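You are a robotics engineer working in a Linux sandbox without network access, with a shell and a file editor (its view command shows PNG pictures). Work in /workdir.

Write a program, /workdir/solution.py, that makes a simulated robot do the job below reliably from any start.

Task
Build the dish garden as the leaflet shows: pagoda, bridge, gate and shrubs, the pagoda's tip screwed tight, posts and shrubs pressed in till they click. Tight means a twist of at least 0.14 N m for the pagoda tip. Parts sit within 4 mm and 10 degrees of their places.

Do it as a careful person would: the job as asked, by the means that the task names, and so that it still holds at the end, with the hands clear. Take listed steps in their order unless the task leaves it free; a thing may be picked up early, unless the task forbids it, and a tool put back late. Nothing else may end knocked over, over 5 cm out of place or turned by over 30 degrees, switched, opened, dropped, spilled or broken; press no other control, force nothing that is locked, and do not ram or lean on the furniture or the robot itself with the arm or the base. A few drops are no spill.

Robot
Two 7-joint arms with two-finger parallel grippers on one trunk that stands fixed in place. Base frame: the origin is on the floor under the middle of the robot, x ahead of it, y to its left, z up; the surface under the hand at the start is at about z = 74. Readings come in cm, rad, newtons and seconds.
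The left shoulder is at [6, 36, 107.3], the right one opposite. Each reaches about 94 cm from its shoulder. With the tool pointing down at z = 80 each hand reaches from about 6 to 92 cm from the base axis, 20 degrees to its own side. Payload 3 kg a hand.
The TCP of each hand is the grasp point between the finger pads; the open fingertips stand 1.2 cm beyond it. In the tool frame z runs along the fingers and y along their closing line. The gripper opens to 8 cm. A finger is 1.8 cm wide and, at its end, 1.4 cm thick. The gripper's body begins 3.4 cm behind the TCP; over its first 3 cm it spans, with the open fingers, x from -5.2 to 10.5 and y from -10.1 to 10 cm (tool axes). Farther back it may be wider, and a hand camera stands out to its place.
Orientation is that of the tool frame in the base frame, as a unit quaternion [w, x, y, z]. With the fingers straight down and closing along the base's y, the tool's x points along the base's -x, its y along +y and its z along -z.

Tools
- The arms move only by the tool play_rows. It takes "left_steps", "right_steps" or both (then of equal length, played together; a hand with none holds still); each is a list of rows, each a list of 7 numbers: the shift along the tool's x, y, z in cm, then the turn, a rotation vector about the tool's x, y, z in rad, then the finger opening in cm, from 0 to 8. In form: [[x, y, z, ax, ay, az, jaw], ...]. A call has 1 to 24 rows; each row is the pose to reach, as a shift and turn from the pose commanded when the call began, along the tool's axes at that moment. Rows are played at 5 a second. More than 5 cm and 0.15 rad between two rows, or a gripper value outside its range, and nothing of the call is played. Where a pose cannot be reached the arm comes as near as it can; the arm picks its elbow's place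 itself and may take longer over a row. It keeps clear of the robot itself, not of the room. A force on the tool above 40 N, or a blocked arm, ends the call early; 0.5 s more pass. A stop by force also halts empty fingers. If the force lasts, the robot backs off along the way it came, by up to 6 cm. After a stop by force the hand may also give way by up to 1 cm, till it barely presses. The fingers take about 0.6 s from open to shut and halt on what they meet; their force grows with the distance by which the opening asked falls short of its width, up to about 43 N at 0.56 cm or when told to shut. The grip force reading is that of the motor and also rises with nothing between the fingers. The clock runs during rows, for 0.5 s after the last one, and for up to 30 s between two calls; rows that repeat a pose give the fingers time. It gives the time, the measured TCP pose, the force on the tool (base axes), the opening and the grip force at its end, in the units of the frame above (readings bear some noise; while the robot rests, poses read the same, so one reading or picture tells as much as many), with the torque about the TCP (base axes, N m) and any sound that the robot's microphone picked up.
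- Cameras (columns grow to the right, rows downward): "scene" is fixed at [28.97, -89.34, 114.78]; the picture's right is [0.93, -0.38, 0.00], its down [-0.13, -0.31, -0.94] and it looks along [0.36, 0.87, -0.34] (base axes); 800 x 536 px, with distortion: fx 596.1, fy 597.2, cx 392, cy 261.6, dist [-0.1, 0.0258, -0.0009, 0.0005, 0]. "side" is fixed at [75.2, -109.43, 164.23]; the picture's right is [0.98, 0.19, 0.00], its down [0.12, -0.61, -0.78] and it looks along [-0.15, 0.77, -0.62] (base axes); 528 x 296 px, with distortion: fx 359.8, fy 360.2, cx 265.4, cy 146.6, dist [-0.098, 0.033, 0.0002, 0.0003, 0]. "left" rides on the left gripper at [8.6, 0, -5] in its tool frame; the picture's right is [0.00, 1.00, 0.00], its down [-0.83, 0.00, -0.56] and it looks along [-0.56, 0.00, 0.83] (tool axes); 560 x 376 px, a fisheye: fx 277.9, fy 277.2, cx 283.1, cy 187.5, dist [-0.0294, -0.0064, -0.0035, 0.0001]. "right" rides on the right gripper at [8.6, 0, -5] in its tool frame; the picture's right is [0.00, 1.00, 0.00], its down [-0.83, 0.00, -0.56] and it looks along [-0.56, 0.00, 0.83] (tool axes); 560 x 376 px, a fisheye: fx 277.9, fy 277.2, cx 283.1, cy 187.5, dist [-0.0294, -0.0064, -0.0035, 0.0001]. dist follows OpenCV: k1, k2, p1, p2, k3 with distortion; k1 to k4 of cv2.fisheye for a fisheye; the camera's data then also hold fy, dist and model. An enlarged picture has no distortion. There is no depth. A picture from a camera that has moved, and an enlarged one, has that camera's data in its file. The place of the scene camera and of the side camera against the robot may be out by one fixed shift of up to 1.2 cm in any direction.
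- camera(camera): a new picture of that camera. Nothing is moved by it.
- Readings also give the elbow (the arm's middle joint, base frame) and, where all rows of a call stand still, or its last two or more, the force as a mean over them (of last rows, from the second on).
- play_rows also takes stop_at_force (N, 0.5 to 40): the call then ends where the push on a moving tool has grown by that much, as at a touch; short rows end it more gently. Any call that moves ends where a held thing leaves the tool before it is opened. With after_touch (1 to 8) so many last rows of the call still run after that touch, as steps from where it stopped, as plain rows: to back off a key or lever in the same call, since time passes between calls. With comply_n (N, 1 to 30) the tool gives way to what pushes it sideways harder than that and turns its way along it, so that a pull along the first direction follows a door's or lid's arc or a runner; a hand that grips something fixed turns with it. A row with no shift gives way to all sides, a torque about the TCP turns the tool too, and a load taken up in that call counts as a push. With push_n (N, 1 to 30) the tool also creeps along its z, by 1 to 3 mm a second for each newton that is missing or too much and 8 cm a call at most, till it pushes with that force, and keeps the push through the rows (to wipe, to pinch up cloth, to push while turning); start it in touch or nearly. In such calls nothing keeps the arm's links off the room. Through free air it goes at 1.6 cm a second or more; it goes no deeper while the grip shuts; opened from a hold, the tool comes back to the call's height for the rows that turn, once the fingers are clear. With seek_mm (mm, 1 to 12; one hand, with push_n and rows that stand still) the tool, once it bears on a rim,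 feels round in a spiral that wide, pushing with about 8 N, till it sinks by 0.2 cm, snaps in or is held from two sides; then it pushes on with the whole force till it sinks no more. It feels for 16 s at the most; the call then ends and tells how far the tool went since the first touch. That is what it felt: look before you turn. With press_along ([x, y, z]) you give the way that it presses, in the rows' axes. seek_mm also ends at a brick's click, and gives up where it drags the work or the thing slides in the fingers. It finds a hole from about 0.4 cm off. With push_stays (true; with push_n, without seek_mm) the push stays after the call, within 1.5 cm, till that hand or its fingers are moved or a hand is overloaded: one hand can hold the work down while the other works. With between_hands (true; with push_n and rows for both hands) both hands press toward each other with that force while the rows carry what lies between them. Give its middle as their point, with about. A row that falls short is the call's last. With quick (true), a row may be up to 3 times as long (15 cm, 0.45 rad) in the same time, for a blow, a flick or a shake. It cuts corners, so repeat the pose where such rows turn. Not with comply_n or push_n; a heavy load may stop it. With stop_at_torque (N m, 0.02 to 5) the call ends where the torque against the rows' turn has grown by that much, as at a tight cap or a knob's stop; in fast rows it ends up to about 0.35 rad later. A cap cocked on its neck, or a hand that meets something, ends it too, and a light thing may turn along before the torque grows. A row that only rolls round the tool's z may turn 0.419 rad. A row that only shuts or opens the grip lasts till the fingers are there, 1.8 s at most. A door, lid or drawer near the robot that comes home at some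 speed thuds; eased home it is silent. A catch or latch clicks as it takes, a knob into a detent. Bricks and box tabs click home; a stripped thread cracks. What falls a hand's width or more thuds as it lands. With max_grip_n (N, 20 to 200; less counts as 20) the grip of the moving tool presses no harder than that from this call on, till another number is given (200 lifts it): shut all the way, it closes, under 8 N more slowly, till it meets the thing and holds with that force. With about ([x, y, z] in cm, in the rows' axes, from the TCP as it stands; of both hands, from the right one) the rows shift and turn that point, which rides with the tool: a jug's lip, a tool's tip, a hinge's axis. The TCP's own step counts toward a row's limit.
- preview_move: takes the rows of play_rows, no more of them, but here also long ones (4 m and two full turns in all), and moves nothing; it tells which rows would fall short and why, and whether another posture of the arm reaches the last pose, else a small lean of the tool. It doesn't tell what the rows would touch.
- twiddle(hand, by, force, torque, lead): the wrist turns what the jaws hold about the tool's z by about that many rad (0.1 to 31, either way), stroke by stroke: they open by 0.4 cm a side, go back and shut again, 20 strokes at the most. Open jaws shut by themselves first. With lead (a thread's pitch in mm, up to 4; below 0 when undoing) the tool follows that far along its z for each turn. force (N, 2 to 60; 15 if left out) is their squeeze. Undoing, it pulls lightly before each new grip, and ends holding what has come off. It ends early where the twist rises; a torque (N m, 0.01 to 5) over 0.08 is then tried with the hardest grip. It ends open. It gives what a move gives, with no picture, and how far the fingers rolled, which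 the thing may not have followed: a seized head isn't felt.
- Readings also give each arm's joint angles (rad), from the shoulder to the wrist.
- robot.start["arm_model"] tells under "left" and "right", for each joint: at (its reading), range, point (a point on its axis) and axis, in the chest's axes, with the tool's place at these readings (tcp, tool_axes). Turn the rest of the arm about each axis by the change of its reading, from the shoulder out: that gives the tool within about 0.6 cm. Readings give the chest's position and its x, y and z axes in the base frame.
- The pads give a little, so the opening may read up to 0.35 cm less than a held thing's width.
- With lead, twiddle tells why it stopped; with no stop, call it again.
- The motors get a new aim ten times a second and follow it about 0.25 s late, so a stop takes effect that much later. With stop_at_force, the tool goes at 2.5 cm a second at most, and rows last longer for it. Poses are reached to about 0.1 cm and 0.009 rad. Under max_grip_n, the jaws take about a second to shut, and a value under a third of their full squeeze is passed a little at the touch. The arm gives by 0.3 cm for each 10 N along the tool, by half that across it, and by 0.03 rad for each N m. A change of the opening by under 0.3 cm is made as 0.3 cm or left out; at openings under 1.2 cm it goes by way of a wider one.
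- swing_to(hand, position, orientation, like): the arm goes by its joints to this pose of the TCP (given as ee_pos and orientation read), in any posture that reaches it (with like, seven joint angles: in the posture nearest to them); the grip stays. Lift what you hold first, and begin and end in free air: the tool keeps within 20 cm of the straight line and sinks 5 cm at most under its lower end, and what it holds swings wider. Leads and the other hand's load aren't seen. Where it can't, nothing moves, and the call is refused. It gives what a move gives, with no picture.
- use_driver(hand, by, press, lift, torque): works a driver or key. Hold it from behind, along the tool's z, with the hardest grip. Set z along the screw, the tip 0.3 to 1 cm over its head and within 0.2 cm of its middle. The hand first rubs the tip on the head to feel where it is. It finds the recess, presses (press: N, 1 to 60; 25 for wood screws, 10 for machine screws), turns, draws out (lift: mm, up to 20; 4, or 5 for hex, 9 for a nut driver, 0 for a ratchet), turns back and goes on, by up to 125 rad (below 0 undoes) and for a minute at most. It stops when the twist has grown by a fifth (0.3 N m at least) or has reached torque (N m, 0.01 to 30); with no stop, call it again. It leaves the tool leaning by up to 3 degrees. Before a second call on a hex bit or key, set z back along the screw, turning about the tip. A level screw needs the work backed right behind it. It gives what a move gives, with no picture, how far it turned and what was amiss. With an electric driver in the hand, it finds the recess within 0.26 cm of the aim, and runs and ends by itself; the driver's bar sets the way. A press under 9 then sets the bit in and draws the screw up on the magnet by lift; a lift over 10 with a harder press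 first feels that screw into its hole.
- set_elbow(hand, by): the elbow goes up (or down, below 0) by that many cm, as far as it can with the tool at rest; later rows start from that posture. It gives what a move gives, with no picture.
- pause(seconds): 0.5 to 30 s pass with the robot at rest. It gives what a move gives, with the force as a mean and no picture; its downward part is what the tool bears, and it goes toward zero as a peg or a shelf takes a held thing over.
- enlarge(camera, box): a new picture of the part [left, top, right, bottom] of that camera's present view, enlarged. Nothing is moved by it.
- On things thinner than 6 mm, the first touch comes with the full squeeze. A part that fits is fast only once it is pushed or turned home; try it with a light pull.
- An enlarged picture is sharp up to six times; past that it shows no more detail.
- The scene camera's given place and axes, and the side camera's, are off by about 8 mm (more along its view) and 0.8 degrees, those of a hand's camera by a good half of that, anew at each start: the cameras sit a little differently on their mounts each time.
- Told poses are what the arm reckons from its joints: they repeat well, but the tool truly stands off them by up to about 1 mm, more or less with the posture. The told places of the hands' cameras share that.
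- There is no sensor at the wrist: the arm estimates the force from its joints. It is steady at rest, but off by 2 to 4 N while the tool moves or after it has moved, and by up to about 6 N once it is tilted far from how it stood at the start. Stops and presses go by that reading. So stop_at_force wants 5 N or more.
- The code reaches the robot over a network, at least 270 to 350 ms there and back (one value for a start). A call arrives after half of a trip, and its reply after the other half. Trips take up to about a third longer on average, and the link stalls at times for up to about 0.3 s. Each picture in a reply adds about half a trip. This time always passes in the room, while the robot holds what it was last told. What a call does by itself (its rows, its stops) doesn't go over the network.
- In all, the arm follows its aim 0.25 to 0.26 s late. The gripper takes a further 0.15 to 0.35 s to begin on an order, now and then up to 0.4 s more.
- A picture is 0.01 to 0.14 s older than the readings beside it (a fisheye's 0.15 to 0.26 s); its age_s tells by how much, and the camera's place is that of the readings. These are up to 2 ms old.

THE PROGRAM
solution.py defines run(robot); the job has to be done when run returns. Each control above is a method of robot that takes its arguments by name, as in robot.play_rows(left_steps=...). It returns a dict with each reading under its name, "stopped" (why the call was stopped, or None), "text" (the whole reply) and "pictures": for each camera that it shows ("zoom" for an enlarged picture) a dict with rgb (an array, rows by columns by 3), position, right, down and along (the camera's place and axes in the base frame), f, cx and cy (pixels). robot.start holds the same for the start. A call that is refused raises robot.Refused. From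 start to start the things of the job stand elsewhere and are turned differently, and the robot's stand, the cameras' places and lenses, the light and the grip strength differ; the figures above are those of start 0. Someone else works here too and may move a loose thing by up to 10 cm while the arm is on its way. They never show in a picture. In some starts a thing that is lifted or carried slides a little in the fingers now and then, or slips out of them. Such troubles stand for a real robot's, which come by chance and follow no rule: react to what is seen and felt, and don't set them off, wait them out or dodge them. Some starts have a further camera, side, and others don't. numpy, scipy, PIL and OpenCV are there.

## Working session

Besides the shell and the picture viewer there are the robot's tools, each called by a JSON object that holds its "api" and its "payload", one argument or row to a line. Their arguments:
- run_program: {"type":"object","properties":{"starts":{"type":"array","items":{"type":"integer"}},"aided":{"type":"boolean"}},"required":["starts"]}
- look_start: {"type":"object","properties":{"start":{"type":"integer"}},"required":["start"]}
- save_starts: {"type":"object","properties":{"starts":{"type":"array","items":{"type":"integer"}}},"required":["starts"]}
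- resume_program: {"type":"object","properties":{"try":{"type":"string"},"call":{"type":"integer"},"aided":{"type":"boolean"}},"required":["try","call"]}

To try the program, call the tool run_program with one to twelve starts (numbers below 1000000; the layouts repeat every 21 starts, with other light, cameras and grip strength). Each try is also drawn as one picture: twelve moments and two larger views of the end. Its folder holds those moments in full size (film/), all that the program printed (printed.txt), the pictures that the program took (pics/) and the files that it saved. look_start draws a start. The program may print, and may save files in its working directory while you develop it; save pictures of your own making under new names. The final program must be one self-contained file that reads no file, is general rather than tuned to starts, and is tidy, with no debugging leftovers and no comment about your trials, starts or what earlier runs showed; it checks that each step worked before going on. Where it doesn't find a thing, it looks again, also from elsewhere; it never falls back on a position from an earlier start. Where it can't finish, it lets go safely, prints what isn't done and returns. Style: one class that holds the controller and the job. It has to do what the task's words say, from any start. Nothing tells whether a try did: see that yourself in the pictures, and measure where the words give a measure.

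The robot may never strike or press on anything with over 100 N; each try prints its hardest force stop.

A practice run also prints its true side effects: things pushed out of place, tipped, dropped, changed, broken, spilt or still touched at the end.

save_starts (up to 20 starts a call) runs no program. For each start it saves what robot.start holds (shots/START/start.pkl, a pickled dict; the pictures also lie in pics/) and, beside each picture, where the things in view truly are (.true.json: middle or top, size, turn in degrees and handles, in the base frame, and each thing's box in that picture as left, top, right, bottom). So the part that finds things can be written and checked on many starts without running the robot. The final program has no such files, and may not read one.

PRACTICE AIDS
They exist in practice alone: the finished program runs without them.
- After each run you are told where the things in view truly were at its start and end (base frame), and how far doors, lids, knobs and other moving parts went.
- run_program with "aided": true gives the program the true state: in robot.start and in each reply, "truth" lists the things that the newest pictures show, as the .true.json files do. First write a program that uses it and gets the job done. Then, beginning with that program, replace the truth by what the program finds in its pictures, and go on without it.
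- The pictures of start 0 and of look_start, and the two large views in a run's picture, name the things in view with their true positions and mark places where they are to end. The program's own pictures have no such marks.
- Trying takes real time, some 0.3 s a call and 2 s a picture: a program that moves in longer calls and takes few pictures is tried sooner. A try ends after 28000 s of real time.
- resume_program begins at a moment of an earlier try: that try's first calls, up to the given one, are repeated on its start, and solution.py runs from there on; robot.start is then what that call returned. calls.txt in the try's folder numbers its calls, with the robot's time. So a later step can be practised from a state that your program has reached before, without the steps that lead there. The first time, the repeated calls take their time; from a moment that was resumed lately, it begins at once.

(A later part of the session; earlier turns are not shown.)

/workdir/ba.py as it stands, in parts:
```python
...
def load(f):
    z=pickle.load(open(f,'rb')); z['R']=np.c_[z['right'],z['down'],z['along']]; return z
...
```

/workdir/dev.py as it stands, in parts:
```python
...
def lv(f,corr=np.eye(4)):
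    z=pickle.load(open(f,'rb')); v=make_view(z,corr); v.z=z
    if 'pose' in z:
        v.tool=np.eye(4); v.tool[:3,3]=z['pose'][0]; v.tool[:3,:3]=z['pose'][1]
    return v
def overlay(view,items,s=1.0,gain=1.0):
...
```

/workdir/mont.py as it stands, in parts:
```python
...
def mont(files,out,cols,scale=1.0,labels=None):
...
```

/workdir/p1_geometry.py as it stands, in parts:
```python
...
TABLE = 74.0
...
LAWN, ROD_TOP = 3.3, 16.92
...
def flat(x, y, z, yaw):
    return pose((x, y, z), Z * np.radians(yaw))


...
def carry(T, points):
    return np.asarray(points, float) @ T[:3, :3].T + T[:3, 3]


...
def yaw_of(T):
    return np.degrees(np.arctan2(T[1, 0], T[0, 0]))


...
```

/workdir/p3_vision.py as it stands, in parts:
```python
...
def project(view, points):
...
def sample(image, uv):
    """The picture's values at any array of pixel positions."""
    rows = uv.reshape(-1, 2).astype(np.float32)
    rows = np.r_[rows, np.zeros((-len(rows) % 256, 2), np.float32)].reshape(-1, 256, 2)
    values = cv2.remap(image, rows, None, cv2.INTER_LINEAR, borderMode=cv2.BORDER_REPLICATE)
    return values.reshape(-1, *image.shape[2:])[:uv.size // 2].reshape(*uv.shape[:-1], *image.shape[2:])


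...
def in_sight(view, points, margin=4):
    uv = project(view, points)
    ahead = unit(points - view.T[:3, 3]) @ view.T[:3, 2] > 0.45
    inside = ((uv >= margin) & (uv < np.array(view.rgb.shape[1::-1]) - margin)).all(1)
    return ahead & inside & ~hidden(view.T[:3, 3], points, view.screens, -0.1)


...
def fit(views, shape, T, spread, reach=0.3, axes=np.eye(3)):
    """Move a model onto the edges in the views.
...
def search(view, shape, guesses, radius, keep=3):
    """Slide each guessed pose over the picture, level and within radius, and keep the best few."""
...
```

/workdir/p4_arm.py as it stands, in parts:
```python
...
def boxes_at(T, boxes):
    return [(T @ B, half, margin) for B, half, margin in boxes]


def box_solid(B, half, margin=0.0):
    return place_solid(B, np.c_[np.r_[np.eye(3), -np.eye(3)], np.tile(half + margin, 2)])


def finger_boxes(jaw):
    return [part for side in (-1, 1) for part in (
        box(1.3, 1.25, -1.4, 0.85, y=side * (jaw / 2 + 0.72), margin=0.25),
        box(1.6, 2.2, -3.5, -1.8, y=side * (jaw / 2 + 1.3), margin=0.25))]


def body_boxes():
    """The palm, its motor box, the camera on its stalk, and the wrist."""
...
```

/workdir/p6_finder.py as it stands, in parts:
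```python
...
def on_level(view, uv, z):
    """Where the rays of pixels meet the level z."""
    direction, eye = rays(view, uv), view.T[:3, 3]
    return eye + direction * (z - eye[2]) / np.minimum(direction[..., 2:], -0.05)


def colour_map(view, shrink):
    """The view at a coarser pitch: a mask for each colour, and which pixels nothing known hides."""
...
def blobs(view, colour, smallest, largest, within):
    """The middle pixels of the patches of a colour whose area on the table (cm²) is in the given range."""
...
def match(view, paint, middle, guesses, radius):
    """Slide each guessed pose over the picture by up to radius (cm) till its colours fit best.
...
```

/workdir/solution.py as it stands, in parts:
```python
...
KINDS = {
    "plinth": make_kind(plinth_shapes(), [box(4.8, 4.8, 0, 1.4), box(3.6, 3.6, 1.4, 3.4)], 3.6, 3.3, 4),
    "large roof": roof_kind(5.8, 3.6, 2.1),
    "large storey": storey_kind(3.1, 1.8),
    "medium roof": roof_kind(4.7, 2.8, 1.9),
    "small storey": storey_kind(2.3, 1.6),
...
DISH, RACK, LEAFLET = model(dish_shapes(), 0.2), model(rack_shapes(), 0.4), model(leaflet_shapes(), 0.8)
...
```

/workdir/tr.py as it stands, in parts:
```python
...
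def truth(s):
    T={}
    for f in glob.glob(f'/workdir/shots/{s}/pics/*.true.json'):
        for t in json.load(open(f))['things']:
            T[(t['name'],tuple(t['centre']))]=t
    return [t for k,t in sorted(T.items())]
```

View /workdir/start0/pics/000_scene.png

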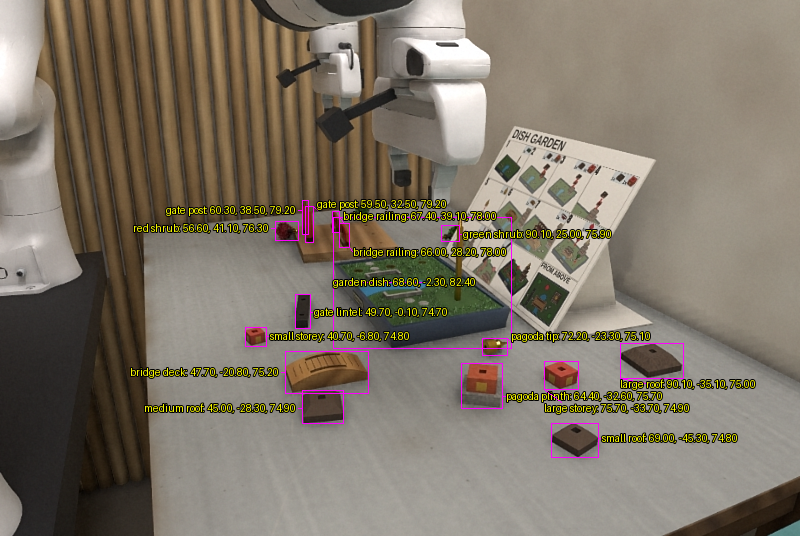

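```bash
cd /workdir && ls runs/027_* | head -60; cat mont.py tr.py; cat x_a.py | head -50; R=$(ls -d runs/027_* | head -1); python3 -c "
from dev import *
R=sorted(glob.glob('runs/027_*'))[0]
ims=[lv(f'{R}/{n}.pkl').rgb[:,:,::-1].copy() for n in ('Aleft','Aright','Bleft','Bright')]
mont(ims,'v/a.png',2)
"
```

```text
runs/027_start100:
Aleft.pkl
Aleft.png
Aright.pkl
Aright.png
Bleft.pkl
Bleft.png
Bright.pkl
Bright.png
Z01.pkl
Z01.png
Z02.pkl
Z02.png
Z03.pkl
Z03.png
Z04.pkl
Z04.png
Z05.pkl
Z05.png
Z06.pkl
Z06.png
Z07.pkl
Z07.png
Z08.pkl
Z08.png
Z09.pkl
Z09.png
Z10.pkl
Z10.png
Z11.pkl
Z11.png
Z12.pkl
Z12.png
Z13.pkl
Z13.png
Z14.pkl
Z14.png
Z15.pkl
Z15.png
calls.txt
film
film.png
leaf.pkl
leaf.png
pics
printed.txt
solution.py
truth.pk

runs/027_start101:
Aleft.pkl
Aleft.png
Aright.pkl
Aright.png
Bleft.pkl
Bleft.png
Bright.pkl
Bright.png
Z01.pkl
Z01.png
import sys,cv2,numpy as np
def mont(files,out,cols,scale=1.0,labels=None):
    ims=[cv2.imread(f) if isinstance(f,str) else f for f in files]
    ims=[cv2.resize(i,None,fx=scale,fy=scale,interpolation=cv2.INTER_AREA if scale<1 else cv2.INTER_CUBIC) if scale!=1 else i for i in ims]
    h=max(i.shape[0] for i in ims);w=max(i.shape[1] for i in ims)
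    rows=(len(ims)+cols-1)//cols
    M=np.zeros((rows*h,cols*w,3),np.uint8)
    for k,i in enumerate(ims):
        M[k//cols*h:k//cols*h+i.shape[0],k%cols*w:k%cols*w+i.shape[1]]=i
        if labels is not None: cv2.putText(M,str(labels[k]),(k%cols*w+4,k//cols*h+16),0,0.5,(0,255,255),1)
    cv2.imwrite(out,M)
if __name__=='__main__':
    import os
    mont(sys.argv[4:],sys.argv[1],int(sys.argv[2]),float(sys.argv[3]),[os.path.basename(f) for f in sys.argv[4:]])
import json,glob,pickle
def truth(s):
    T={}
    for f in glob.glob(f'/workdir/shots/{s}/pics/*.true.json'):
        for t in json.load(open(f))['things']:
            T[(t['name'],tuple(t['centre']))]=t
    return [t for k,t in sorted(T.items())]
def run(robot):
    c=Core(robot);R=c.right;L=c.left
    dishm=model(dish_shapes(),0.25);D=flat(68.55,-2.35,74,-91)
    parts=[('plinth',plinth_shapes(),flat(64.4,-32.6,74,146),3.2,3.6,3.3,146-360+180+90+90,90),
           ('lroof',roof_shapes(5.8,3.6,2.1),flat(90.1,-35.1,74,176),1.55,5.8,6.7,176,179),
           ('lstorey',storey_shapes(3.1,0,1.8),flat(75.7,-33.7,74,-83),1.7,3.1,8.8,187,179),
           ('mroof',roof_shapes(4.7,2.8,1.9),flat(45,-28.3,74,-12),1.55,4.7,10.6,78,89),
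           ('sstorey',storey_shapes(2.3,0,1.6),flat(40.7,-6.8,74,-167),1.6,2.3,12.5,13,89),
           ('sroof',roof_shapes(3.6,2.0,1.7),flat(69,-45.3,74,-165),1.55,3.6,14.1,105,89)]
    parts[0]=parts[0][:6]+(146,89)
    for name,sh,T,gz,w,seat,spin,gspin in parts[3:]:
        m=model(sh,0.1);jaw=min(8,w+1.6)
        G=tool_at(T[:3,3]+Z*gz,spin,-42)
        c.go(R,moved(R.T,Z*max(0,90-R.T[2,3])));c.go(R,moved(G,Z*14),jaw);c.go(R,moved(G,Z*5))
        v=c.zoom(R,carry(T,m.middle),w,name+'_a');T2,s=fit([v],m,T,(1,1,.001,.001,.001,10),0.5)
        print(name,'fit',T2[:3,3],yaw_of(T2),s)
        G=T2@inv(T)@G;c.go(R,moved(G,Z*1));c.go(R,G,step=0.3,stop_at_force=8);c.say(R,'down %s'%(R.T[:3,3]-G[:3,3]))
        c.grip(R,0,max_grip_n=25);g=inv(R.T)@T2
        c.scene(T[:3,3]+Z*4,12,name+'_s0')
        c.up(R,3);c.say(R,'lift')
        v=c.zoom(R,carry(R.T@g,m.middle),w,name+'_b');P,s=fit([v],m,R.T@g,(.3,.3,.1,5,5,5),0.3);g2=inv(R.T)@P;print('inhand',(inv(g)@g2)[:3,3],np.degrees(rotvec_of(inv(g)@g2)),s);g=g2
        c.go(R,moved(R.T,Z*(95+gz-R.T[2,3])))
        goals=[D@flat(*ROD,ROD_TOP+0.7,90*k) for k in range(4)]
        goal=min(goals,key=lambda A:twist(A@inv(g),tool_at((0,0,0),gspin,-42)))
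        c.go(R,moved(goal@inv(g),Z*2));c.go(R,goal@inv(g),dwell=2);print('err',(R.T@g)[:3,3]-goal[:3,3])
        for k in range(2):
            c.go(R,goal@inv(g),dwell=2);print('err',(R.T@g)[:3,3]-goal[:3,3])
        v=c.zoom(R,carry(R.T@g,m.middle),w,name+'_c');P,s=fit([v],m,R.T@g,(.3,.3,.1,5,5,5),0.3);g2=inv(R.T)@P;print('inhand',(inv(g)@g2)[:3,3],np.degrees(rotvec_of(inv(g)@g2)),s)
        c.scene(goal[:3,3],12,name+'_s1')
        c.go(R,moved(R.T,-Z*3),step=0.15,stop_at_force=6);c.say(R,'thread')
        rest=(R.T@g)[2,3]-74-seat-(0.5 if name=='plinth' else 0.1)
        c.go(R,moved(R.T,-Z*rest),step=0.4,stop_at_force=6);c.say(R,'lowered')
        c.scene(R.T[:3,3]+Z*4,12,name+'_s2')
        c.grip(R,jaw)
        c.zoom(R,carry(R.T@g,m.middle),w,name+'_d')
        c.go(R,R.T@shift(z=-4));c.go(R,moved(R.T,Z*(98-R.T[2,3])))
    c.scene(goal[:3,3]-Z*7,12,'end')
```

View /workdir/v/a.png

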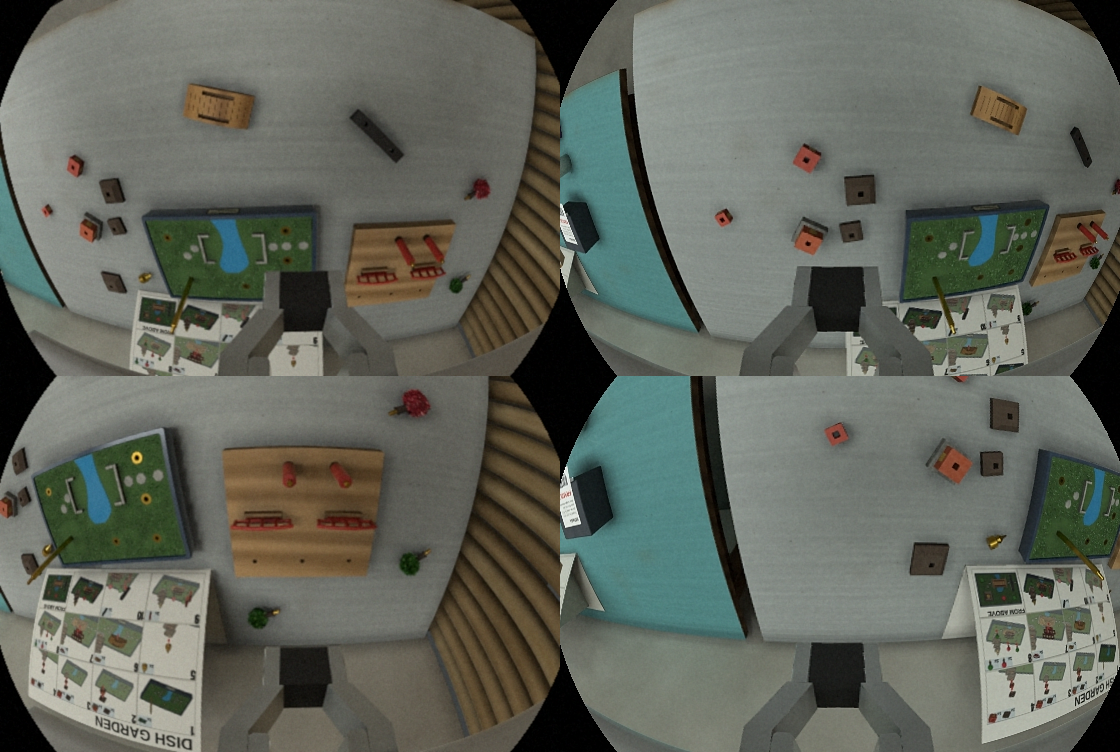

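```bash
cd /workdir && cat x_b.py x_const.py | cut -c1-600; python3 -c "
import pickle,glob
R=sorted(glob.glob('runs/027_*'))[0]
for t in pickle.load(open(R+'/truth.pk','rb')): print({k:v for k,v in t.items() if k!='box'})
z=pickle.load(open(R+'/Aleft.pkl','rb'));print({k:v for k,v in z.items() if k!='rgb'})
S=pickle.load(open('shots/0/start.pkl','rb'));print(S.keys()); print({k:v for k,v in S['pictures']['scene'].items() if k!='rgb'})
import numpy as np
for s in range(0,40,2):
    S=pickle.load(open(f'shots/{s}/start.pkl','rb'));p=S['pictures']['scene'];print(s,np.round(p['position']),round(p['f']),p['rgb'].shape,list(S['pictures']))
" | cut -c1-260; ls runs/006_start0 runs/007_start0 | tr '\n' ' '; grep -n "def run" -A25 runs/006_start0/solution.py | head -50
```

```text
def run(robot):
    c=Core(robot)
    for h in c.hands: h.eye=np.eye(4)
    seen={}
    def note(r):
        for t in r.get('truth',[]): seen[(t['name'],tuple(t['centre']))]=t
    note(robot.start)
    def wide(h,name):
        r=robot.camera(camera=h.name);note(r);z=r['pictures'][h.name];z['pose']=(h.T[:3,3],h.T[:3,:3]);z['jaw']=h.width;z['hand']=h.name
        pickle.dump(z,open(name+'.pkl','wb'));cv2.imwrite(name+'.png',z['rgb'][:,:,::-1])
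    done=set()
    for tag,(x,y,z,tilt) in (('A',(56,18,108,-10)),('B',(68,38,106,0))):
        for h in c.hands: c.go(h,tool_at((x,-y*h.arm.sign,z),0,tilt),0 if tag=='A' else 0)
        for h in c.hands:
            wide(h,tag+h.name)
            if tag=='A' and h is c.right:
                d=[t for t in seen.values() if t['name']=='garden dish'][0]
                c.zoom(h,np.array([93,d['centre'][1],87]),24,'leaf')
            for k,t in list(seen.items()):
                p=np.array(t['centre'])
                if k in done or 'dish' in k[0] or p[1]*h.arm.sign>0 or (tag=='A' and p[0]>68): continue
                done.add(k);c.zoom(h,p,t['size'][0]/2+3.5,'Z%02d'%len(done),{'truth':t})
    pickle.dump(list(seen.values()),open('truth.pk','wb'))
ARMS={'left': {'at': [0.16266, 0.15062, 0.07348, 1.96315, -0.01274, 1.02957, 0.2426], 'range': [[-2.86234, 2.86234], [-1.72788, 1.72788], [-2.86234, 2.86234], [0.10472, 3.03687], [-2.86234, 2.86234], [-0.57596, 3.12414], [-3.64774, 2.07694]], 'point': [[6.0, 36.0, 0.0], [6.0, 36.0, 0.0], [10.68, 35.23, 31.24], [18.61, 33.32, 30.01], [54.7, 24.52, 17.25], [54.7, 24.52, 17.25], [63.23, 22.42, 6.53]], 'axis': [[0.0, 0.0, -1.0], [0.1619, 0.9868, 0.0], [-0.1481, 0.0243, -0.9887], [0.2331, 0.9724, -0.011], [-0.8315, 0.2052, 0.5163], [0.2395, 0.9709, -0.0002], [0.0013, -0.0002, 1.0]], 'slides': [Fals
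EYE={k:np.array(v) for k,v in {'right': [[0.9999959016130031, 0.0019180636946054205, 0.0021255090826765542, 0.09891949650965848], [-0.0019163620851175166, 0.9999978419225558, -0.0008023132741588398, 0.04646146326209196], [-0.0021270433836261936, 0.0007982367409509753, 0.9999974192489448, -0.6827959232376368], [0.0, 0.0, 0.0, 1.0]], 'left': [[0.9999986481822422, 0.00035622107273714117, -0.0016052227994161955, -0.38342835731242103], [-0.0003527643211645905, 0.9999976196208981, 0.0021532092029143066, 0.11364648530678732], [0.0016059859968694838, -0.0021526400268367064, 0.9999963934684428, -0.3076
EXTRA=[(k,np.array(T)) for k,T in [('red shrub', [[-0.14508071852880894, 0.841827298194227, -0.519883049469948, 57.5346796612816], [0.09006914167435902, 0.534497581448159, 0.8403569986286265, 39.46028722958702], [0.9853116942517273, 0.07509417714494782, -0.15336795535480813, 76.65468696627481], [0.0, 0.0, 0.0, 1.0]]), ('green shrub', [[-0.007871057200699869, 0.27987863879653724, 0.9600031218719761, 88.19106955064602], [-0.03560060651170337, -0.9595026869814419, 0.2794408532970664, 24.432990839129147], [0.9993351005916595, -0.0319771984512576, 0.017516149824282953, 75.89281714088392], [0.0, 0.0
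{'name': 'garden dish', 'centre': [72.2, 7.8, 82.4], 'size': [30.0, 20.0, 16.9], 'yaw': -87.0, 'tilt': 0, 'foot_top_z': [74.0, 90.9]}
{'name': 'pagoda plinth', 'centre': [67.8, -23.4, 75.7], 'size': [4.8, 4.8, 3.4], 'yaw': -118.0, 'tilt': 0, 'foot_top_z': [74.0, 77.4]}
{'name': 'large roof', 'centre': [84.1, -24.0, 75.0], 'size': [5.8, 5.8, 2.1], 'yaw': 179.0, 'tilt': 0, 'foot_top_z': [74.0, 76.1]}
{'name': 'large storey', 'centre': [54.0, -23.0, 74.9], 'size': [3.1, 3.1, 1.8], 'yaw': -32.0, 'tilt': 0, 'foot_top_z': [74.0, 75.8]}
{'name': 'medium roof', 'centre': [59.5, -15.0, 74.9], 'size': [4.7, 4.7, 1.9], 'yaw': -175.0, 'tilt': 0, 'foot_top_z': [74.0, 75.9]}
{'name': 'small storey', 'centre': [64.6, -38.7, 74.8], 'size': [2.3, 2.3, 1.6], 'yaw': -155.0, 'tilt': 0, 'foot_top_z': [74.0, 75.6]}
{'name': 'small roof', 'centre': [67.3, -16.2, 74.8], 'size': [3.6, 3.6, 1.7], 'yaw': -79.0, 'tilt': 0, 'foot_top_z': [74.0, 75.7]}
{'name': 'bridge railing', 'centre': [75.2, 45.3, 78.0], 'size': [7.8, 0.5, 4.0], 'yaw': -90.0, 'tilt': 0, 'foot_top_z': [76.0, 80.0]}
{'name': 'bridge railing', 'centre': [75.3, 34.3, 78.0], 'size': [7.8, 0.5, 4.0], 'yaw': -90.0, 'tilt': 0, 'foot_top_z': [76.0, 80.0]}
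{'name': 'bridge deck', 'centre': [45.5, 7.6, 75.2], 'size': [10.0, 5.0, 2.4], 'yaw': -104.0, 'tilt': 0, 'foot_top_z': [74.0, 76.4]}
{'name': 'gate lintel', 'centre': [50.1, 31.5, 74.7], 'size': [2.0, 10.4, 1.4], 'yaw': -40.0, 'tilt': 0, 'foot_top_z': [74.0, 75.4]}
{'name': 'pagoda tip', 'centre': [79.7, -12.4, 75.1], 'size': [2.2, 2.2, 3.6], 'yaw': 120.0, 'tilt': 90, 'foot_top_z': [74.0, 76.2]}
{'name': 'gate post', 'centre': [68.3, 43.8, 79.2], 'size': [1.5, 1.5, 8.9], 'yaw': 90.0, 'tilt': 0, 'foot_top_z': [74.8, 83.7]}
{'name': 'gate post', 'centre': [68.3, 37.8, 79.2], 'size': [1.5, 1.5, 8.9], 'yaw': 90.0, 'tilt': 0, 'foot_top_z': [74.8, 83.7]}
{'name': 'green shrub', 'centre': [94.6, 33.5, 75.9], 'size': [4.0, 3.8, 6.2], 'yaw': 26.0, 'tilt': 90, 'foot_top_z': [74.0, 77.8]}
{'name': 'red shrub', 'centre': [58.9, 53.3, 75.9], 'size': [4.0, 3.8, 6.2], 'yaw': -150.0, 'tilt': 90, 'foot_top_z': [74.0, 77.8]}
{'position': array([ 40.3 ,  17.87, 114.32]), 'right': array([-3.7e-03,  1.0e+00,  7.0e-04]), 'down': array([0.9094, 0.003 , 0.4159]), 'along': array([ 0.4159,  0.0022, -0.9094]), 'f': 277.9, 'cx': 283.1, 'cy': 187.5, 'fy': 277.2, 'dist': array([-0.0294, -0.00
       [-3.98701019e-03,  9.99991994e-01, -3.40256894e-04],
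       [ 1.69447933e-01,  3.40256894e-04, -9.85539082e-01]])), 'jaw': 0.0, 'hand': 'left'}
dict_keys(['stopped', 'text', 't', 'left_ee_pos', 'left_orientation', 'left_force', 'left_wrist_torque', 'left_gripper_width', 'left_grasp_force', 'left_joint angles', 'left_elbow', 'right_ee_pos', 'right_orientation', 'right_force', 'right_wrist_torque', 'rig
{'position': array([ 28.97, -89.34, 114.78]), 'right': array([ 0.9257, -0.3783,  0.    ]), 'down': array([-0.1268, -0.3102, -0.9422]), 'along': array([ 0.3565,  0.8721, -0.3352]), 'f': 596.1, 'cx': 392.0, 'cy': 261.6, 'fy': 597.2, 'dist': array([-0.1   ,  0.02
0 [ 29. -89. 115.] 596 (536, 800, 3) ['scene', 'right', 'left', 'side']
2 [   9. -101.  142.] 668 (536, 800, 3) ['scene', 'right', 'left', 'side']
4 [ 36. -84. 131.] 630 (536, 800, 3) ['scene', 'right', 'left', 'side']
6 [  18. -121.  120.] 668 (536, 800, 3) ['scene', 'right', 'left', 'side']
8 [  31. -113.  128.] 668 (536, 800, 3) ['scene', 'right', 'left', 'side']
10 [ 11. -92. 115.] 645 (536, 800, 3) ['scene', 'right', 'left', 'side']
12 [ -1. -83. 117.] 652 (536, 800, 3) ['scene', 'right', 'left', 'side']
14 [ -11. -119.  111.] 668 (536, 800, 3) ['scene', 'right', 'left', 'side']
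16 [ 12. -75. 109.] 668 (536, 800, 3) ['scene', 'right', 'left', 'side']
18 [ -2. -67. 128.] 668 (536, 800, 3) ['scene', 'right', 'left', 'side']
20 [ 14. -83. 109.] 623 (536, 800, 3) ['scene', 'right', 'left', 'side']
22 [ -12. -123.  124.] 668 (536, 800, 3) ['scene', 'right', 'left', 'side']
24 [ 32. -88. 111.] 633 (536, 800, 3) ['scene', 'right', 'left', 'side']
26 [  9. -97. 108.] 630 (536, 800, 3) ['scene', 'right', 'left', 'side']
28 [ 12. -71. 123.] 602 (536, 800, 3) ['scene', 'right', 'left', 'side']
30 [ 19. -83. 122.] 621 (536, 800, 3) ['scene', 'right', 'left', 'side']
32 [ 24. -84. 122.] 603 (536, 800, 3) ['scene', 'right', 'left', 'side']
34 [ -0. -78. 131.] 645 (536, 800, 3) ['scene', 'right', 'left', 'side']
36 [  1. -75. 120.] 668 (536, 800, 3) ['scene', 'right', 'left', 'side']
38 [  41. -103.  107.] 668 (536, 800, 3) ['scene', 'right', 'left', 'side']
runs/006_start0: D_0.pkl D_0.png D_1.pkl D_1.png D_2.pkl D_2.png D_3.pkl D_3.png D_4.pkl D_4.png D_5.pkl D_5.png D_6.pkl D_6.png D_7.pkl D_7.png D_8.pkl D_8.png Da_0.pkl Da_0.png Da_1.pkl Da_1.png Da_2.pkl Da_2.png Da_3.pkl Da_3.png Da_4.pkl Da_4.png Da_5.pkl Da_5.png Da_6.pkl Da_6.png Da_7.pkl Da_7.png Da_8.pkl Da_8.png Db_0.pkl Db_0.png Db_1.pkl Db_1.png Db_2.pkl Db_2.png Db_3.pkl Db_3.png Db_4.pkl Db_4.png Db_5.pkl Db_5.png Db_6.pkl Db_6.png Db_7.pkl Db_7.png Db_8.pkl Db_8.png calls.txt film film.png pics printed.txt solution.py  runs/007_start0: DL_0.pkl DL_0.png DL_1.pkl DL_1.png DL_2.pkl DL_2.png DL_3.pkl DL_3.png Fleft_4.pkl Fleft_4.png Fleft_4_-1.pkl Fleft_4_-1.png Fleft_4_1.pkl Fleft_4_1.png Fleft_8.pkl Fleft_8.png Fleft_8_-1.pkl Fleft_8_-1.png Fleft_8_1.pkl Fleft_8_1.png Fright_4.pkl Fright_4.png Fright_4_-1.pkl Fright_4_-1.png Fright_4_1.pkl Fright_4_1.png Fright_8.pkl Fright_8.png Fright_8_-1.pkl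 Fright_8_-1.png Fright_8_1.pkl Fright_8_1.png bridge_deck_0.pkl bridge_deck_0.png bridge_deck_1.pkl bridge_deck_1.png bridge_deck_2.pkl bridge_deck_2.png bridge_deck_3.pkl bridge_deck_3.png calls.txt film film.png gate_lintel_0.pkl gate_lintel_0.png gate_lintel_1.pkl gate_lintel_1.png gate_lintel_2.pkl gate_lintel_2.png gate_lintel_3.pkl gate_lintel_3.png green_shrub_0.pkl green_shrub_0.png green_shrub_1.pkl green_shrub_1.png green_shrub_2.pkl green_shrub_2.png large_roof_0.pkl large_roof_0.png large_roof_1.pkl large_roof_1.png large_roof_2.pkl large_roof_2.png large_storey_0.pkl large_storey_0.png large_storey_1.pkl large_storey_1.png large_storey_2.pkl large_storey_2.png large_storey_3.pkl large_storey_3.png medium_roof_0.pkl medium_roof_0.png medium_roof_1.pkl medium_roof_1.png medium_roof_2.pkl medium_roof_2.png medium_roof_3.pkl medium_roof_3.png pagoda_plinth_0.pkl pagoda_plinth_0.png pagoda_plinth_1.pkl pagoda_plinth_1.png pagoda_plinth_2.pkl pagoda_plinth_2.png pagoda_plinth_3.pkl pagoda_plinth_3.png pagoda_tip_0.pkl pagoda_tip_0.png pagoda_tip_1.pkl pagoda_tip_1.png pagoda_tip_2.pkl pagoda_tip_2.png pagoda_tip_3.pkl pagoda_tip_3.png pics post_0.pkl post_0.png post_1.pkl post_1.png post_2.pkl post_2.png printed.txt rack_0.pkl rack_0.png rack_1.pkl rack_1.png railing_0.pkl railing_0.png railing_1.pkl railing_1.png railing_2.pkl railing_2.png railing_3.pkl railing_3.png red_shrub_0.pkl red_shrub_0.png red_shrub_1.pkl red_shrub_1.png red_shrub_2.pkl red_shrub_2.png small_roof_0.pkl small_roof_0.png small_roof_1.pkl small_roof_1.png small_roof_2.pkl small_roof_2.png small_roof_3.pkl small_roof_3.png small_storey_0.pkl small_storey_0.png small_storey_1.pkl small_storey_1.png small_storey_2.pkl small_storey_2.png small_storey_3.pkl small_storey_3.png solution.py 64:def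 run(robot):
65-    b=B(robot)
66-    def zm(name,h,P,rad):
67-        z=zoom(b,h,P,rad); z['pose']=b.pose(h if h!='scene' else 'right'); z['q']=b.last[h+'_joint angles']; sv(name,z)
68-    def prev(h,p,R):
69-        p0,R0=b.cmd[h]; r=robot.preview_move(**{h+'_steps':[[*map(float,R0.T@(p-p0)),*map(float,Ro.from_matrix(R0.T@R).as_rotvec()),8]]}); print(p,r['text'],[k for k in r])
70-    for x,t in [(85,0),(87,0),(91,20),(93,30),(94.5,45),(96,45)]:
71-        prev('left',np.array([x,40,76.]),down(0,t))
72-    b.go('left',[70,47,95],down(0,45))
73-    for x,z in [(88,90),(93,86),(95,84),(97,84),(90,86)]:
74-        b.go('left',[x,47,z],down(0,45)); print(b.last['left_joint angles'],b.last['left_force'])
75-    b.go('left',[55,45,108],down(0))
76-    D=np.array([68.6,-2.3,77])
77-    for i,(yaw,tilt,dist,off) in enumerate([(0,-10,36,(0,0)),(0,-25,28,(0,7)),(0,-25,29,(-3,-7)),(50,0,33,(-3,0)),(50,-25,44,(0,0)),(90,-10,28,(0,6)),(-45,-15,30,(0,-5)),(0,10,44,(0,0)),(-80,-15,32,(0,3))]):
78-        P=D+[*off,0]
79-        look(b,'right',P,dist,yaw,tilt); zm(f'D_{i}','right',D,17)
80-        zm(f'Da_{i}','right',D+[0,7,0],9); zm(f'Db_{i}','right',D+[2,-8,3],9)
```

```bash
cd /workdir && cat > t4.py <<'EOF'
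from dev import *
import time
def screens(v):
    return [box_solid(*b) for b in boxes_at(v.tool,finger_boxes(0)+body_boxes()[:1])]
GRID=np.array([(x,y,74) for x in range(42,60,2) for y in range(-44,45,3)])
def white_of(v):
    ok=in_sight(v,GRID);return np.median(sample(v.smooth,project(v,GRID[ok])),0)
ims=[]
for R in sorted(glob.glob('runs/02[78]_*')):
    V={n:lv(f'{R}/{n}.pkl') for n in ('Aleft','Aright','Bleft','Bright')}
    for n,v in V.items():
        v.screens=screens(v);v.white=white_of(V['A'+n[1:]]);v.chart=colour_map(v,1)
    tr=pickle.load(open(R+'/truth.pk','rb'));d=[t for t in tr if 'dish' in t['name']][0]
    out=[];t0=time.time()
    best=[]
    for n in V:
        v=V[n];g=v.chart.ground;on=(g[...,0]>25)&(g[...,0]<104)&(np.abs(g[...,1])<62)
        for uv in blobs(v,'lawn',150,1200,on)[:1]:
            c=on_level(v,uv,TABLE+LAWN)
            s,T=match(v,DISH.paint,Z*LAWN,[flat(*c[:2],TABLE,a) for a in range(0,360,6)],5)[0]
            T,sh=fit([v],DISH.shape,T,(1,1,.1,.1,.1,4),.8)
            best.append((s*sh,T,n));out.append('%s %.2f %.2f e%.1f y%.1f'%(n,s,sh,np.linalg.norm(T[:2,3]-d['centre'][:2]),(yaw_of(T)-d['yaw']+180)%360-180))
    print(R[-3:],'%.1f'%(time.time()-t0),' | '.join(out))
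    dish=max(best,key=lambda b:b[0])[1];out=[];t0=time.time()
    paint=[('wood',RACK.hull)]+[(c,carry(P,p)) for n,P in RACK_PLACES for c,p in KINDS[n].paint if c=='red']
    rl=[t for t in tr if 'railing' in t['name']];c0=np.mean([t['centre'] for t in rl],0);best=[]
    for n in ('Aleft','Bleft'):
        v=V[n];g=v.chart.ground;on=(g[...,0]>25)&(g[...,0]<104)&(np.abs(g[...,1])<56)
        for uv in blobs(v,'wood',150,900,on):
            c=on_level(v,uv,TABLE+2)
            s,T=match(v,paint,Z*2,[flat(*c[:2],TABLE,a) for a in range(0,360,6)],5)[0]
            T,sh=fit([v],RACK.shape,T,(1,1,.1,.1,.1,4),.8);best.append((s*sh,T,n))
            out.append('%s %.2f %.2f e%.1f y%.1f'%(n,s,sh,np.linalg.norm(T[:2,3]-c0[:2]),(yaw_of(T)-rl[0]['yaw']+180)%360-180))
    print('   rack','%.1f'%(time.time()-t0),' | '.join(out));rack=max(best,key=lambda b:b[0])[1]
    out=[];t0=time.time();best=[]
    views=list(V.values())
    for n in V:
        v=V[n]
        for T in search(v,LEAFLET.shape,[flat(dish[0,3]+dx,dish[1,3]+dy,TABLE,a) for dx in (14,22) for dy in (-8,0,8) for a in range(-98,-81,4)],4,2):
            T,sh=fit(views,LEAFLET.shape,T,(2,2,.1,.1,.1,4),1.2);best.append((sh,T));out.append('%s %.2f %s %.0f'%(n,sh,(T[:2,3]-dish[:2,3]).round(1),yaw_of(T)))
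    print('   leaf','%.1f'%(time.time()-t0),' | '.join(out));leaf=max(best,key=lambda b:b[0])[1]
    ims+=[overlay(V[n],[(DISH.shape,dish),(RACK.shape,rack),(LEAFLET.shape,leaf)],1) for n in ('Bleft',)]
    pickle.dump((dish,rack,leaf),open(R+'/fix.pk','wb'))
mont(ims,'v/a.png',3,.9)
EOF
python3 t4.py; python3 -c "
import pickle,numpy as np
print([tuple(np.round(pickle.load(open(f'shots/{s}/start.pkl','rb'))['pictures']['scene']['position']).astype(int).tolist()) for s in range(1,40,2)])"
```

```text
100 1.3 Aleft 0.29 0.81 e2.3 y-26.9 | Aright 0.74 0.94 e0.8 y0.2 | Bleft 0.70 0.98 e0.8 y0.3 | Bright 0.62 0.97 e0.8 y-0.5
   rack 0.5 Aleft 0.69 0.96 e1.2 y0.5 | Bleft 0.78 1.00 e1.0 y0.5
   leaf 1.9 Aleft 0.90 [14.1 -2.9] -90 | Aleft 0.79 [13.  -3.8] -83 | Aright 0.75 [13.5 -4.4] -90 | Aright 0.84 [13.5 -2.1] -90 | Bleft 0.85 [13.7 -2. ] -91 | Bleft 0.83 [13.6  8.3] -91 | Bright 0.85 [13.  -3.6] -87 | Bright 0.84 [13.1  7.5] -89
101 1.3 Aleft 0.74 0.97 e0.7 y1.6 | Aright 0.29 0.68 e4.1 y157.2 | Bleft 0.64 0.97 e1.0 y1.1 | Bright 0.70 0.95 e0.7 y0.1
   rack 0.5 Aleft 0.42 1.00 e0.8 y0.1 | Bleft 0.79 0.86 e1.0 y-0.3
   leaf 1.9 Aleft 0.91 [14.9  0.9] -90 | Aleft 0.78 [13.5  2.4] -94 | Aright 0.71 [13.5  3.8] -98 | Aright 0.91 [14.8  0.9] -90 | Bleft 0.90 [14.7  1.1] -90 | Bleft 0.82 [15.1  0.6] -93 | Bright 0.91 [14.8  0.9] -90 | Bright 0.91 [14.3  1.1] -92
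102 1.4 Aleft 0.65 0.97 e0.8 y-0.0 | Aright 0.71 0.96 e0.3 y-0.1 | Bleft 0.72 0.89 e0.4 y1.7 | Bright 0.68 0.95 e0.3 y0.1
   rack 0.5 Aleft 0.55 0.99 e1.4 y-1.4 | Bleft 0.78 0.97 e0.5 y-0.4
   leaf 2.0 Aleft 0.78 [12.1 -6.2] -86 | Aleft 0.72 [11.2  4. ] -85 | Aright 0.91 [13.  -5.6] -90 | Aright 0.87 [12.7 -5.3] -92 | Bleft 0.79 [12.6 -4.4] -91 | Bleft 0.80 [12.6 -4.3] -93 | Bright 0.82 [14.2 -4.5] -93 | Bright 0.84 [13.6 -5.9] -89
105 1.5 Aleft 0.75 0.95 e0.3 y-0.1 | Aright 0.70 0.90 e0.8 y0.4 | Bleft 0.70 0.99 e0.3 y0.0 | Bright 0.65 0.85 e1.6 y0.6
   rack 0.5 Aleft 0.78 0.91 e0.1 y-0.1 | Bleft 0.77 0.96 e0.1 y-0.2
   leaf 2.2 Aleft 0.88 [14.7 -1.1] -95 | Aleft 0.87 [14.9 -1.1] -96 | Aright 0.87 [14.3 -1.1] -97 | Aright 0.78 [13.8 -1.4] -95 | Bleft 0.88 [14.7 -1.2] -95 | Bleft 0.84 [14.4 -1.2] -97 | Bright 0.88 [14.7 -1.2] -95 | Bright 0.79 [14.9 -1.7] -91
108 1.3 Aleft 0.75 0.98 e0.6 y-0.2 | Aright 0.72 0.91 e0.9 y-2.0 | Bleft 0.54 0.99 e0.6 y-0.1 | Bright 0.54 0.94 e0.7 y0.4
   rack 0.6 Aleft 0.64 0.99 e1.0 y0.1 | Bleft 0.76 0.91 e0.7 y-0.2
   leaf 2.2 Aleft 0.83 [25.7 -2.3] -90 | Aleft 0.84 [25.6 -2.4] -88 | Aright 0.89 [24.6 -1.9] -90 | Aright 0.80 [23.9 -1.2] -93 | Bleft 0.79 [24.4 -3.1] -88 | Bleft 0.89 [24.6 -1.9] -90 | Bright 0.79 [23.7 -1.3] -89 | Bright 0.82 [24.4 -2.1] -88
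112 1.3 Aleft 0.72 0.96 e0.2 y0.0 | Aright 0.74 0.95 e0.2 y-0.4 | Bleft 0.75 0.97 e0.2 y-0.1 | Bright 0.66 0.96 e0.1 y-0.8
   rack 0.6 Aleft 0.70 1.00 e0.5 y0.2 | Bleft 0.80 1.00 e0.4 y0.1
   leaf 2.2 Aleft 0.88 [12.9 -5.9] -90 | Aleft 0.81 [13.2 -4.7] -93 | Aright 0.89 [11.9 -5.3] -92 | Aright 0.89 [12.1 -5.4] -90 | Bleft 0.83 [12.5 -4.5] -93 | Bleft 0.83 [11.8 -4.2] -91 | Bright 0.90 [12.5 -5.4] -90 | Bright 0.83 [12.7 -4.6] -93
116 1.3 Aleft 0.69 0.96 e0.6 y-1.9 | Aright 0.68 0.95 e0.3 y0.1 | Bleft 0.57 0.90 e0.6 y2.1 | Bright 0.70 0.94 e0.4 y-0.4
   rack 0.6 Aleft 0.28 1.00 e0.9 y1.0 | Bleft 0.70 1.00 e0.8 y-0.0
   leaf 2.1 Aleft 0.86 [14.2 -7.3] -90 | Aleft 0.85 [13.9 -8. ] -88 | Aright 0.81 [14.1 -3.9] -93 | Aright 0.76 [13.7 -3.1] -98 | Bleft 0.86 [14.2 -7.3] -90 | Bleft 0.87 [14.2 -7.4] -91 | Bright 0.91 [13.9 -7. ] -90 | Bright 0.86 [13.9 -7.4] -88
118 1.3 Aleft 0.78 0.94 e0.9 y0.4 | Aright 0.76 0.96 e0.7 y-0.2 | Bleft 0.68 0.98 e0.6 y0.2 | Bright 0.70 0.96 e0.8 y-0.3
   rack 0.6 Aleft 0.76 1.00 e0.8 y0.1 | Bleft 0.79 1.00 e0.5 y-0.1
   leaf 2.3 Aleft 0.79 [16.   5.2] -86 | Aleft 0.76 [16.2  6.2] -89 | Aright 0.85 [15.9  7.1] -87 | Aright 0.74 [16.3  4. ] -86 | Bleft 0.74 [15.6  4.4] -86 | Bleft 0.75 [16.2  3.9] -88 | Bright 0.86 [15.8  7.2] -87 | Bright 0.83 [15.7  7.1] -88
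119 1.3 Aleft 0.76 0.93 e1.2 y1.6 | Aright 0.73 0.98 e0.3 y-0.2 | Bleft 0.63 0.96 e1.3 y0.8 | Bright 0.73 0.92 e0.8 y-1.4
   rack 0.5 Aleft 0.66 1.00 e0.3 y0.2 | Bleft 0.80 1.00 e0.7 y0.1
   leaf 2.1 Aleft 0.84 [13.1 -3.2] -90 | Aleft 0.77 [12.8  7.2] -90 | Aright 0.81 [12.9 -0.4] -93 | Aright 0.84 [13.8 -1.2] -90 | Bleft 0.76 [12.1 -3.8] -83 | Bleft 0.81 [12.8 -3.5] -87 | Bright 0.81 [13.8 -0.1] -90 | Bright 0.83 [13.3 -3.5] -90
[(-4, -80, 135), (8, -75, 112), (54, -103, 133), (-6, -104, 120), (2, -71, 128), (33, -89, 116), (16, -93, 116), (19, -85, 124), (25, -98, 109), (32, -95, 109), (14, -122, 117), (18, -113, 115), (13, -81, 114), (20, -80, 129), (17, -67, 131), (-1, -81, 126), (11, -131, 114), (37, -99, 120), (22, -75, 128), (37, -95, 107)]
```

View /workdir/v/a.png

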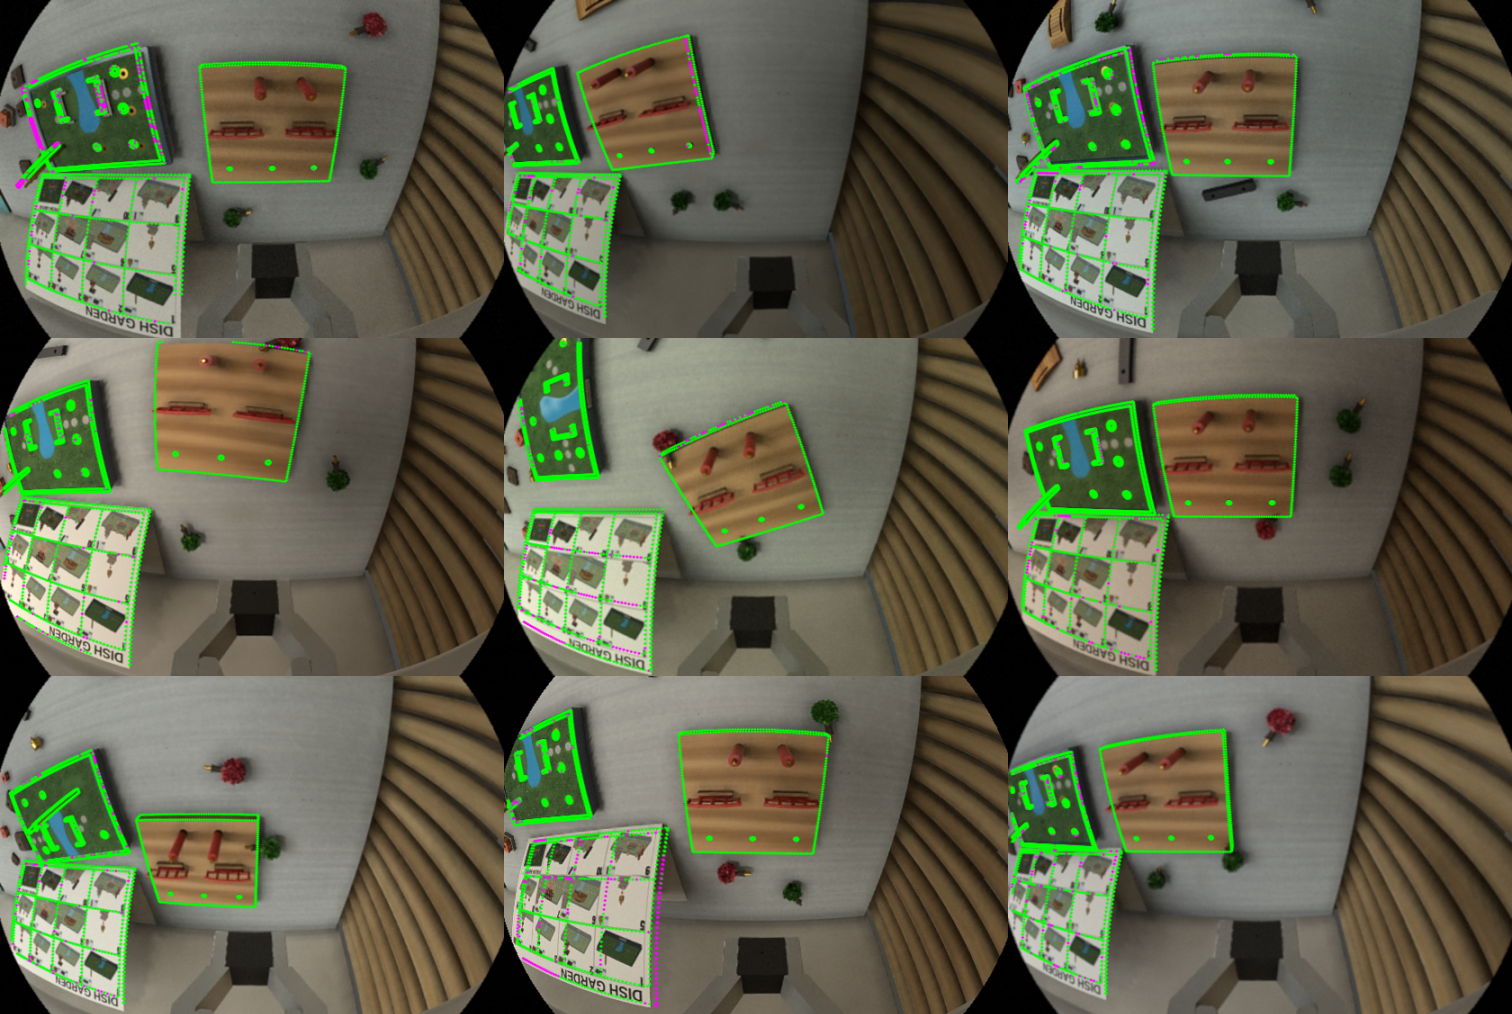

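```bash
cd /workdir && grep -l -i "twist at the wrist" runs/*/printed.txt; f=$(grep -l -i "twist at the wrist" runs/*/printed.txt | tail -1); grep -v "travel" $f | tail -22 | cut -c1-420; d=$(dirname $f); grep -n "def run" -A40 $d/solution.py | cut -c1-260 | tail -32; grep -h -i "seek\|spiral\|since the first touch" runs/02*/printed.txt | cut -c1-500 | head -5
```

```text
runs/018_start0/printed.txt
  look tip1_b [ 68.012 -40.803  80.364] d [-0.038  0.013 -0.001] [-0.012  0.111  0.043] 1.0
MISS 0.62 r t 322.7 [ 68.06 -40.05  75.84] F [0.5 0.3 1.3] tq [0.03, 0.04, -0.06] w 1.98 g 24.7 stopped in row 7 (right hand): the force on the tool changed []
put [ 0.067 -0.036  0.315] r t 322.7 [ 68.06 -40.05  75.84] F [0.5 0.3 1.3] tq [0.03, 0.04, -0.06] w 1.98 g 24.7 stopped in row 7 (right hand): the force on the tool changed []
grip r t 325.0 [ 68.07 -40.04  75.84] F [0.6 0.9 0.9] tq [0.01, 0.09, -0.07] w 5.39 g 0.0  []
  look tip1_d [ 67.637 -39.972  74.813] d [-0.329  0.063  0.034] [  1.391   2.45  -29.342] 0.54
  in dish [37.633 -0.256  0.813] [  22.65    14.572 -116.738]
  look tip_up [ 67.925 -40.032  74.   ] d [-0.075 -0.032  0.   ] [-0. -0. -0.] 0.9
== tip 10 options 0.11 [(np.float64(0.2), 'right', 0), (np.float64(0.2), 'right', 0), (np.float64(0.2), 'right', 0)]
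  look tip2_a [ 68.171 -40.041  74.   ] d [ 0.247 -0.01   0.   ] [-0.  0. -0.] 0.97
down [-0.001  0.021 -0.04 ] r t 344.1 [ 68.17 -40.02  75.26] F [ 0.9 -0.8  2.2] tq [0.1, 0.13, 0.11] w 5.39 g 0.1  []
grip r t 346.7 [ 68.17 -40.02  75.27] F [ 1.  -1.   2.2] tq [0.12, 0.14, 0.12] w 2.01 g 25.6  []
lift r t 348.9 [ 68.14 -40.02  80.27] F [ 0.8 -1.3  0.2] tq [0.08, 0.1, -0.1] w 2.01 g 25.8  []
  look tip2_b [ 68.129 -40.027  79.027] d [-0.012  0.014  0.027] [-0.104  1.156 -0.046] 1.0
  look tip2_c [ 72.365 -10.836  92.507] d [-0.034  0.029 -0.   ] [ 0.051 -0.424 -0.011] 0.97
  settle 3 [ 0.02  -0.089 -0.003]
MISS 0.15 r t 365.7 [ 72.42 -10.91  91.24] F [0.9 0.3 0.7] tq [-0.05, 0.13, 0.0] w 2.01 g 25.5 stopped in row 22 (right hand): the force on the tool change []
touch 1.42/1.50 r t 365.7 [ 72.42 -10.91  91.24] F [0.9 0.3 0.7] tq [-0.05, 0.13, 0.0] w 2.01 g 25.5 stopped in row 22 (right hand): the force on the tool change []
tip z 15.997338996451482
tw [ 0.384  0.663 -0.024  1.529 -0.002  0.941  0.757] r t 438.8 [ 72.42 -10.9   90.95] F [ 1.1 -1.4  1.5] tq [0.13, 0.11, -0.03] w 3.19 g 0.0  ['fingers rolled: 16.074', 'strokes: 8']
tw [ 0.161  0.679  0.253  1.527 -0.211  0.955 -0.719] r t 465.0 [ 72.37 -10.91  90.96] F [1.3 1.4 1.3] tq [-0.19, 0.12, -0.13] w 3.22 g 0.1 the twist at the wrist rose to the torque asked for ['fingers rolled: 2.182', 'strokes: 3', 'stopped: the twist at the wrist rose to the torque asked for']
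  look tip_end [ 72.33  -10.969  89.788] d [-0.071 -0.05  -0.012] [ 0.69  -0.562 -0.42 ] 0.99
[ 8.551  3.93  15.788]
890:def run(robot):
891-    c=G(robot);c.setup();S=leaflet_steps()
892-    for s in S[:6]: t=c.thing(s.name);t.T=c.seat(s);t.done=True
893-    s=S[6];t=c.thing('tip');vertical=lambda g:angle(g[:3,2],-Z)<1
894-    UP=shift(1.1)@turn(Y,25)@shift(-1.1)
895-    ups=[A@turn(Z,a)@UP for A in c.spots(c.right,t,np.array([55,-20]),3) for a in range(0,360,30)]
896-    O=c.options(t,t.T,ups,5)
897-    if not O:
898-        _,h,g,R=c.staged(t,ups,5,shift(z=1.1)@turn(Y,90))
899-        print(h.name);c.pick(h,t,g,'tip0');c.put(h,R,'tip0')
900-        ups=[A@turn(Z,a)@UP for A in c.spots(c.right,t,t.T[:3,3],3) for a in range(0,360,30)]
901-        O=c.options(t,t.T,ups,5)
902-    print([(round(x,2),h.name,round(angle((t.T@g)[:3,2],-Z))) for x,h,g,Q in O]);_,h,g,R=O[0]
903-    c.pick(h,t,g,'tip1');c.put(h,R,'tip1')
904-    t.T=c.look(h,t,R@inv(UP),(1,1,.001,.001,.001,.001),.5,'tip_up')
905-    h,t,Q=c.take(s,'tip2',allow=vertical,spread=(1,1,.001,.001,.001,.001));c.over(h,Q,s,'tip2')
906-    c.lower(h,1.5,.06,5,'touch');print('tip z',(inv(c.dish)@h.T@h.grasp)[2,3])
907-    for k in range(3):
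908-        c.read(robot.twiddle(hand='right',by=25,force=15,torque=0.19,lead=1.0));c.say(h,'tw %s'%h.joints)
909-        c.scene(h.T[:3,3],5,'tw%d'%k)
910-        if 'tight' in c.reply['text'] or c.reply['stopped']: break
911-    h.jaw=4;h.load=None;c.up(h,4)
912-    t.T=c.look(h,t,c.seat(s),(.3,.3,.5,3,3,3),.5,'tip_end');print((inv(c.dish)@t.T)[:3,3])
seek l t 35.6 [68.33  7.6  82.12] F [-0.2  0.6  0.2] tq [-0.02, -0.11, 0.19] w 1.49 g 43.4 stopped in row 3 (left hand): it sank and bears again, or is ['the left tool went since the first touch: [0.05, 0.04, -0.92]']
      >> ["left joints allow a turn about the tool's z of: [5.934, -0.698]", 'the left tool went since the first touch: [0.05, 0.04, -0.92]', 'stopped in row 3 (left hand): it sank and bears again, or is held from two sides; the commanded pose is now the measured one'] ['stopped', 'text', 't', "left joints allow a turn about the tool's z of", 'the left tool went since the first touch', 'stopped in row 3 (left hand)', 'truth', 'pictures']
```

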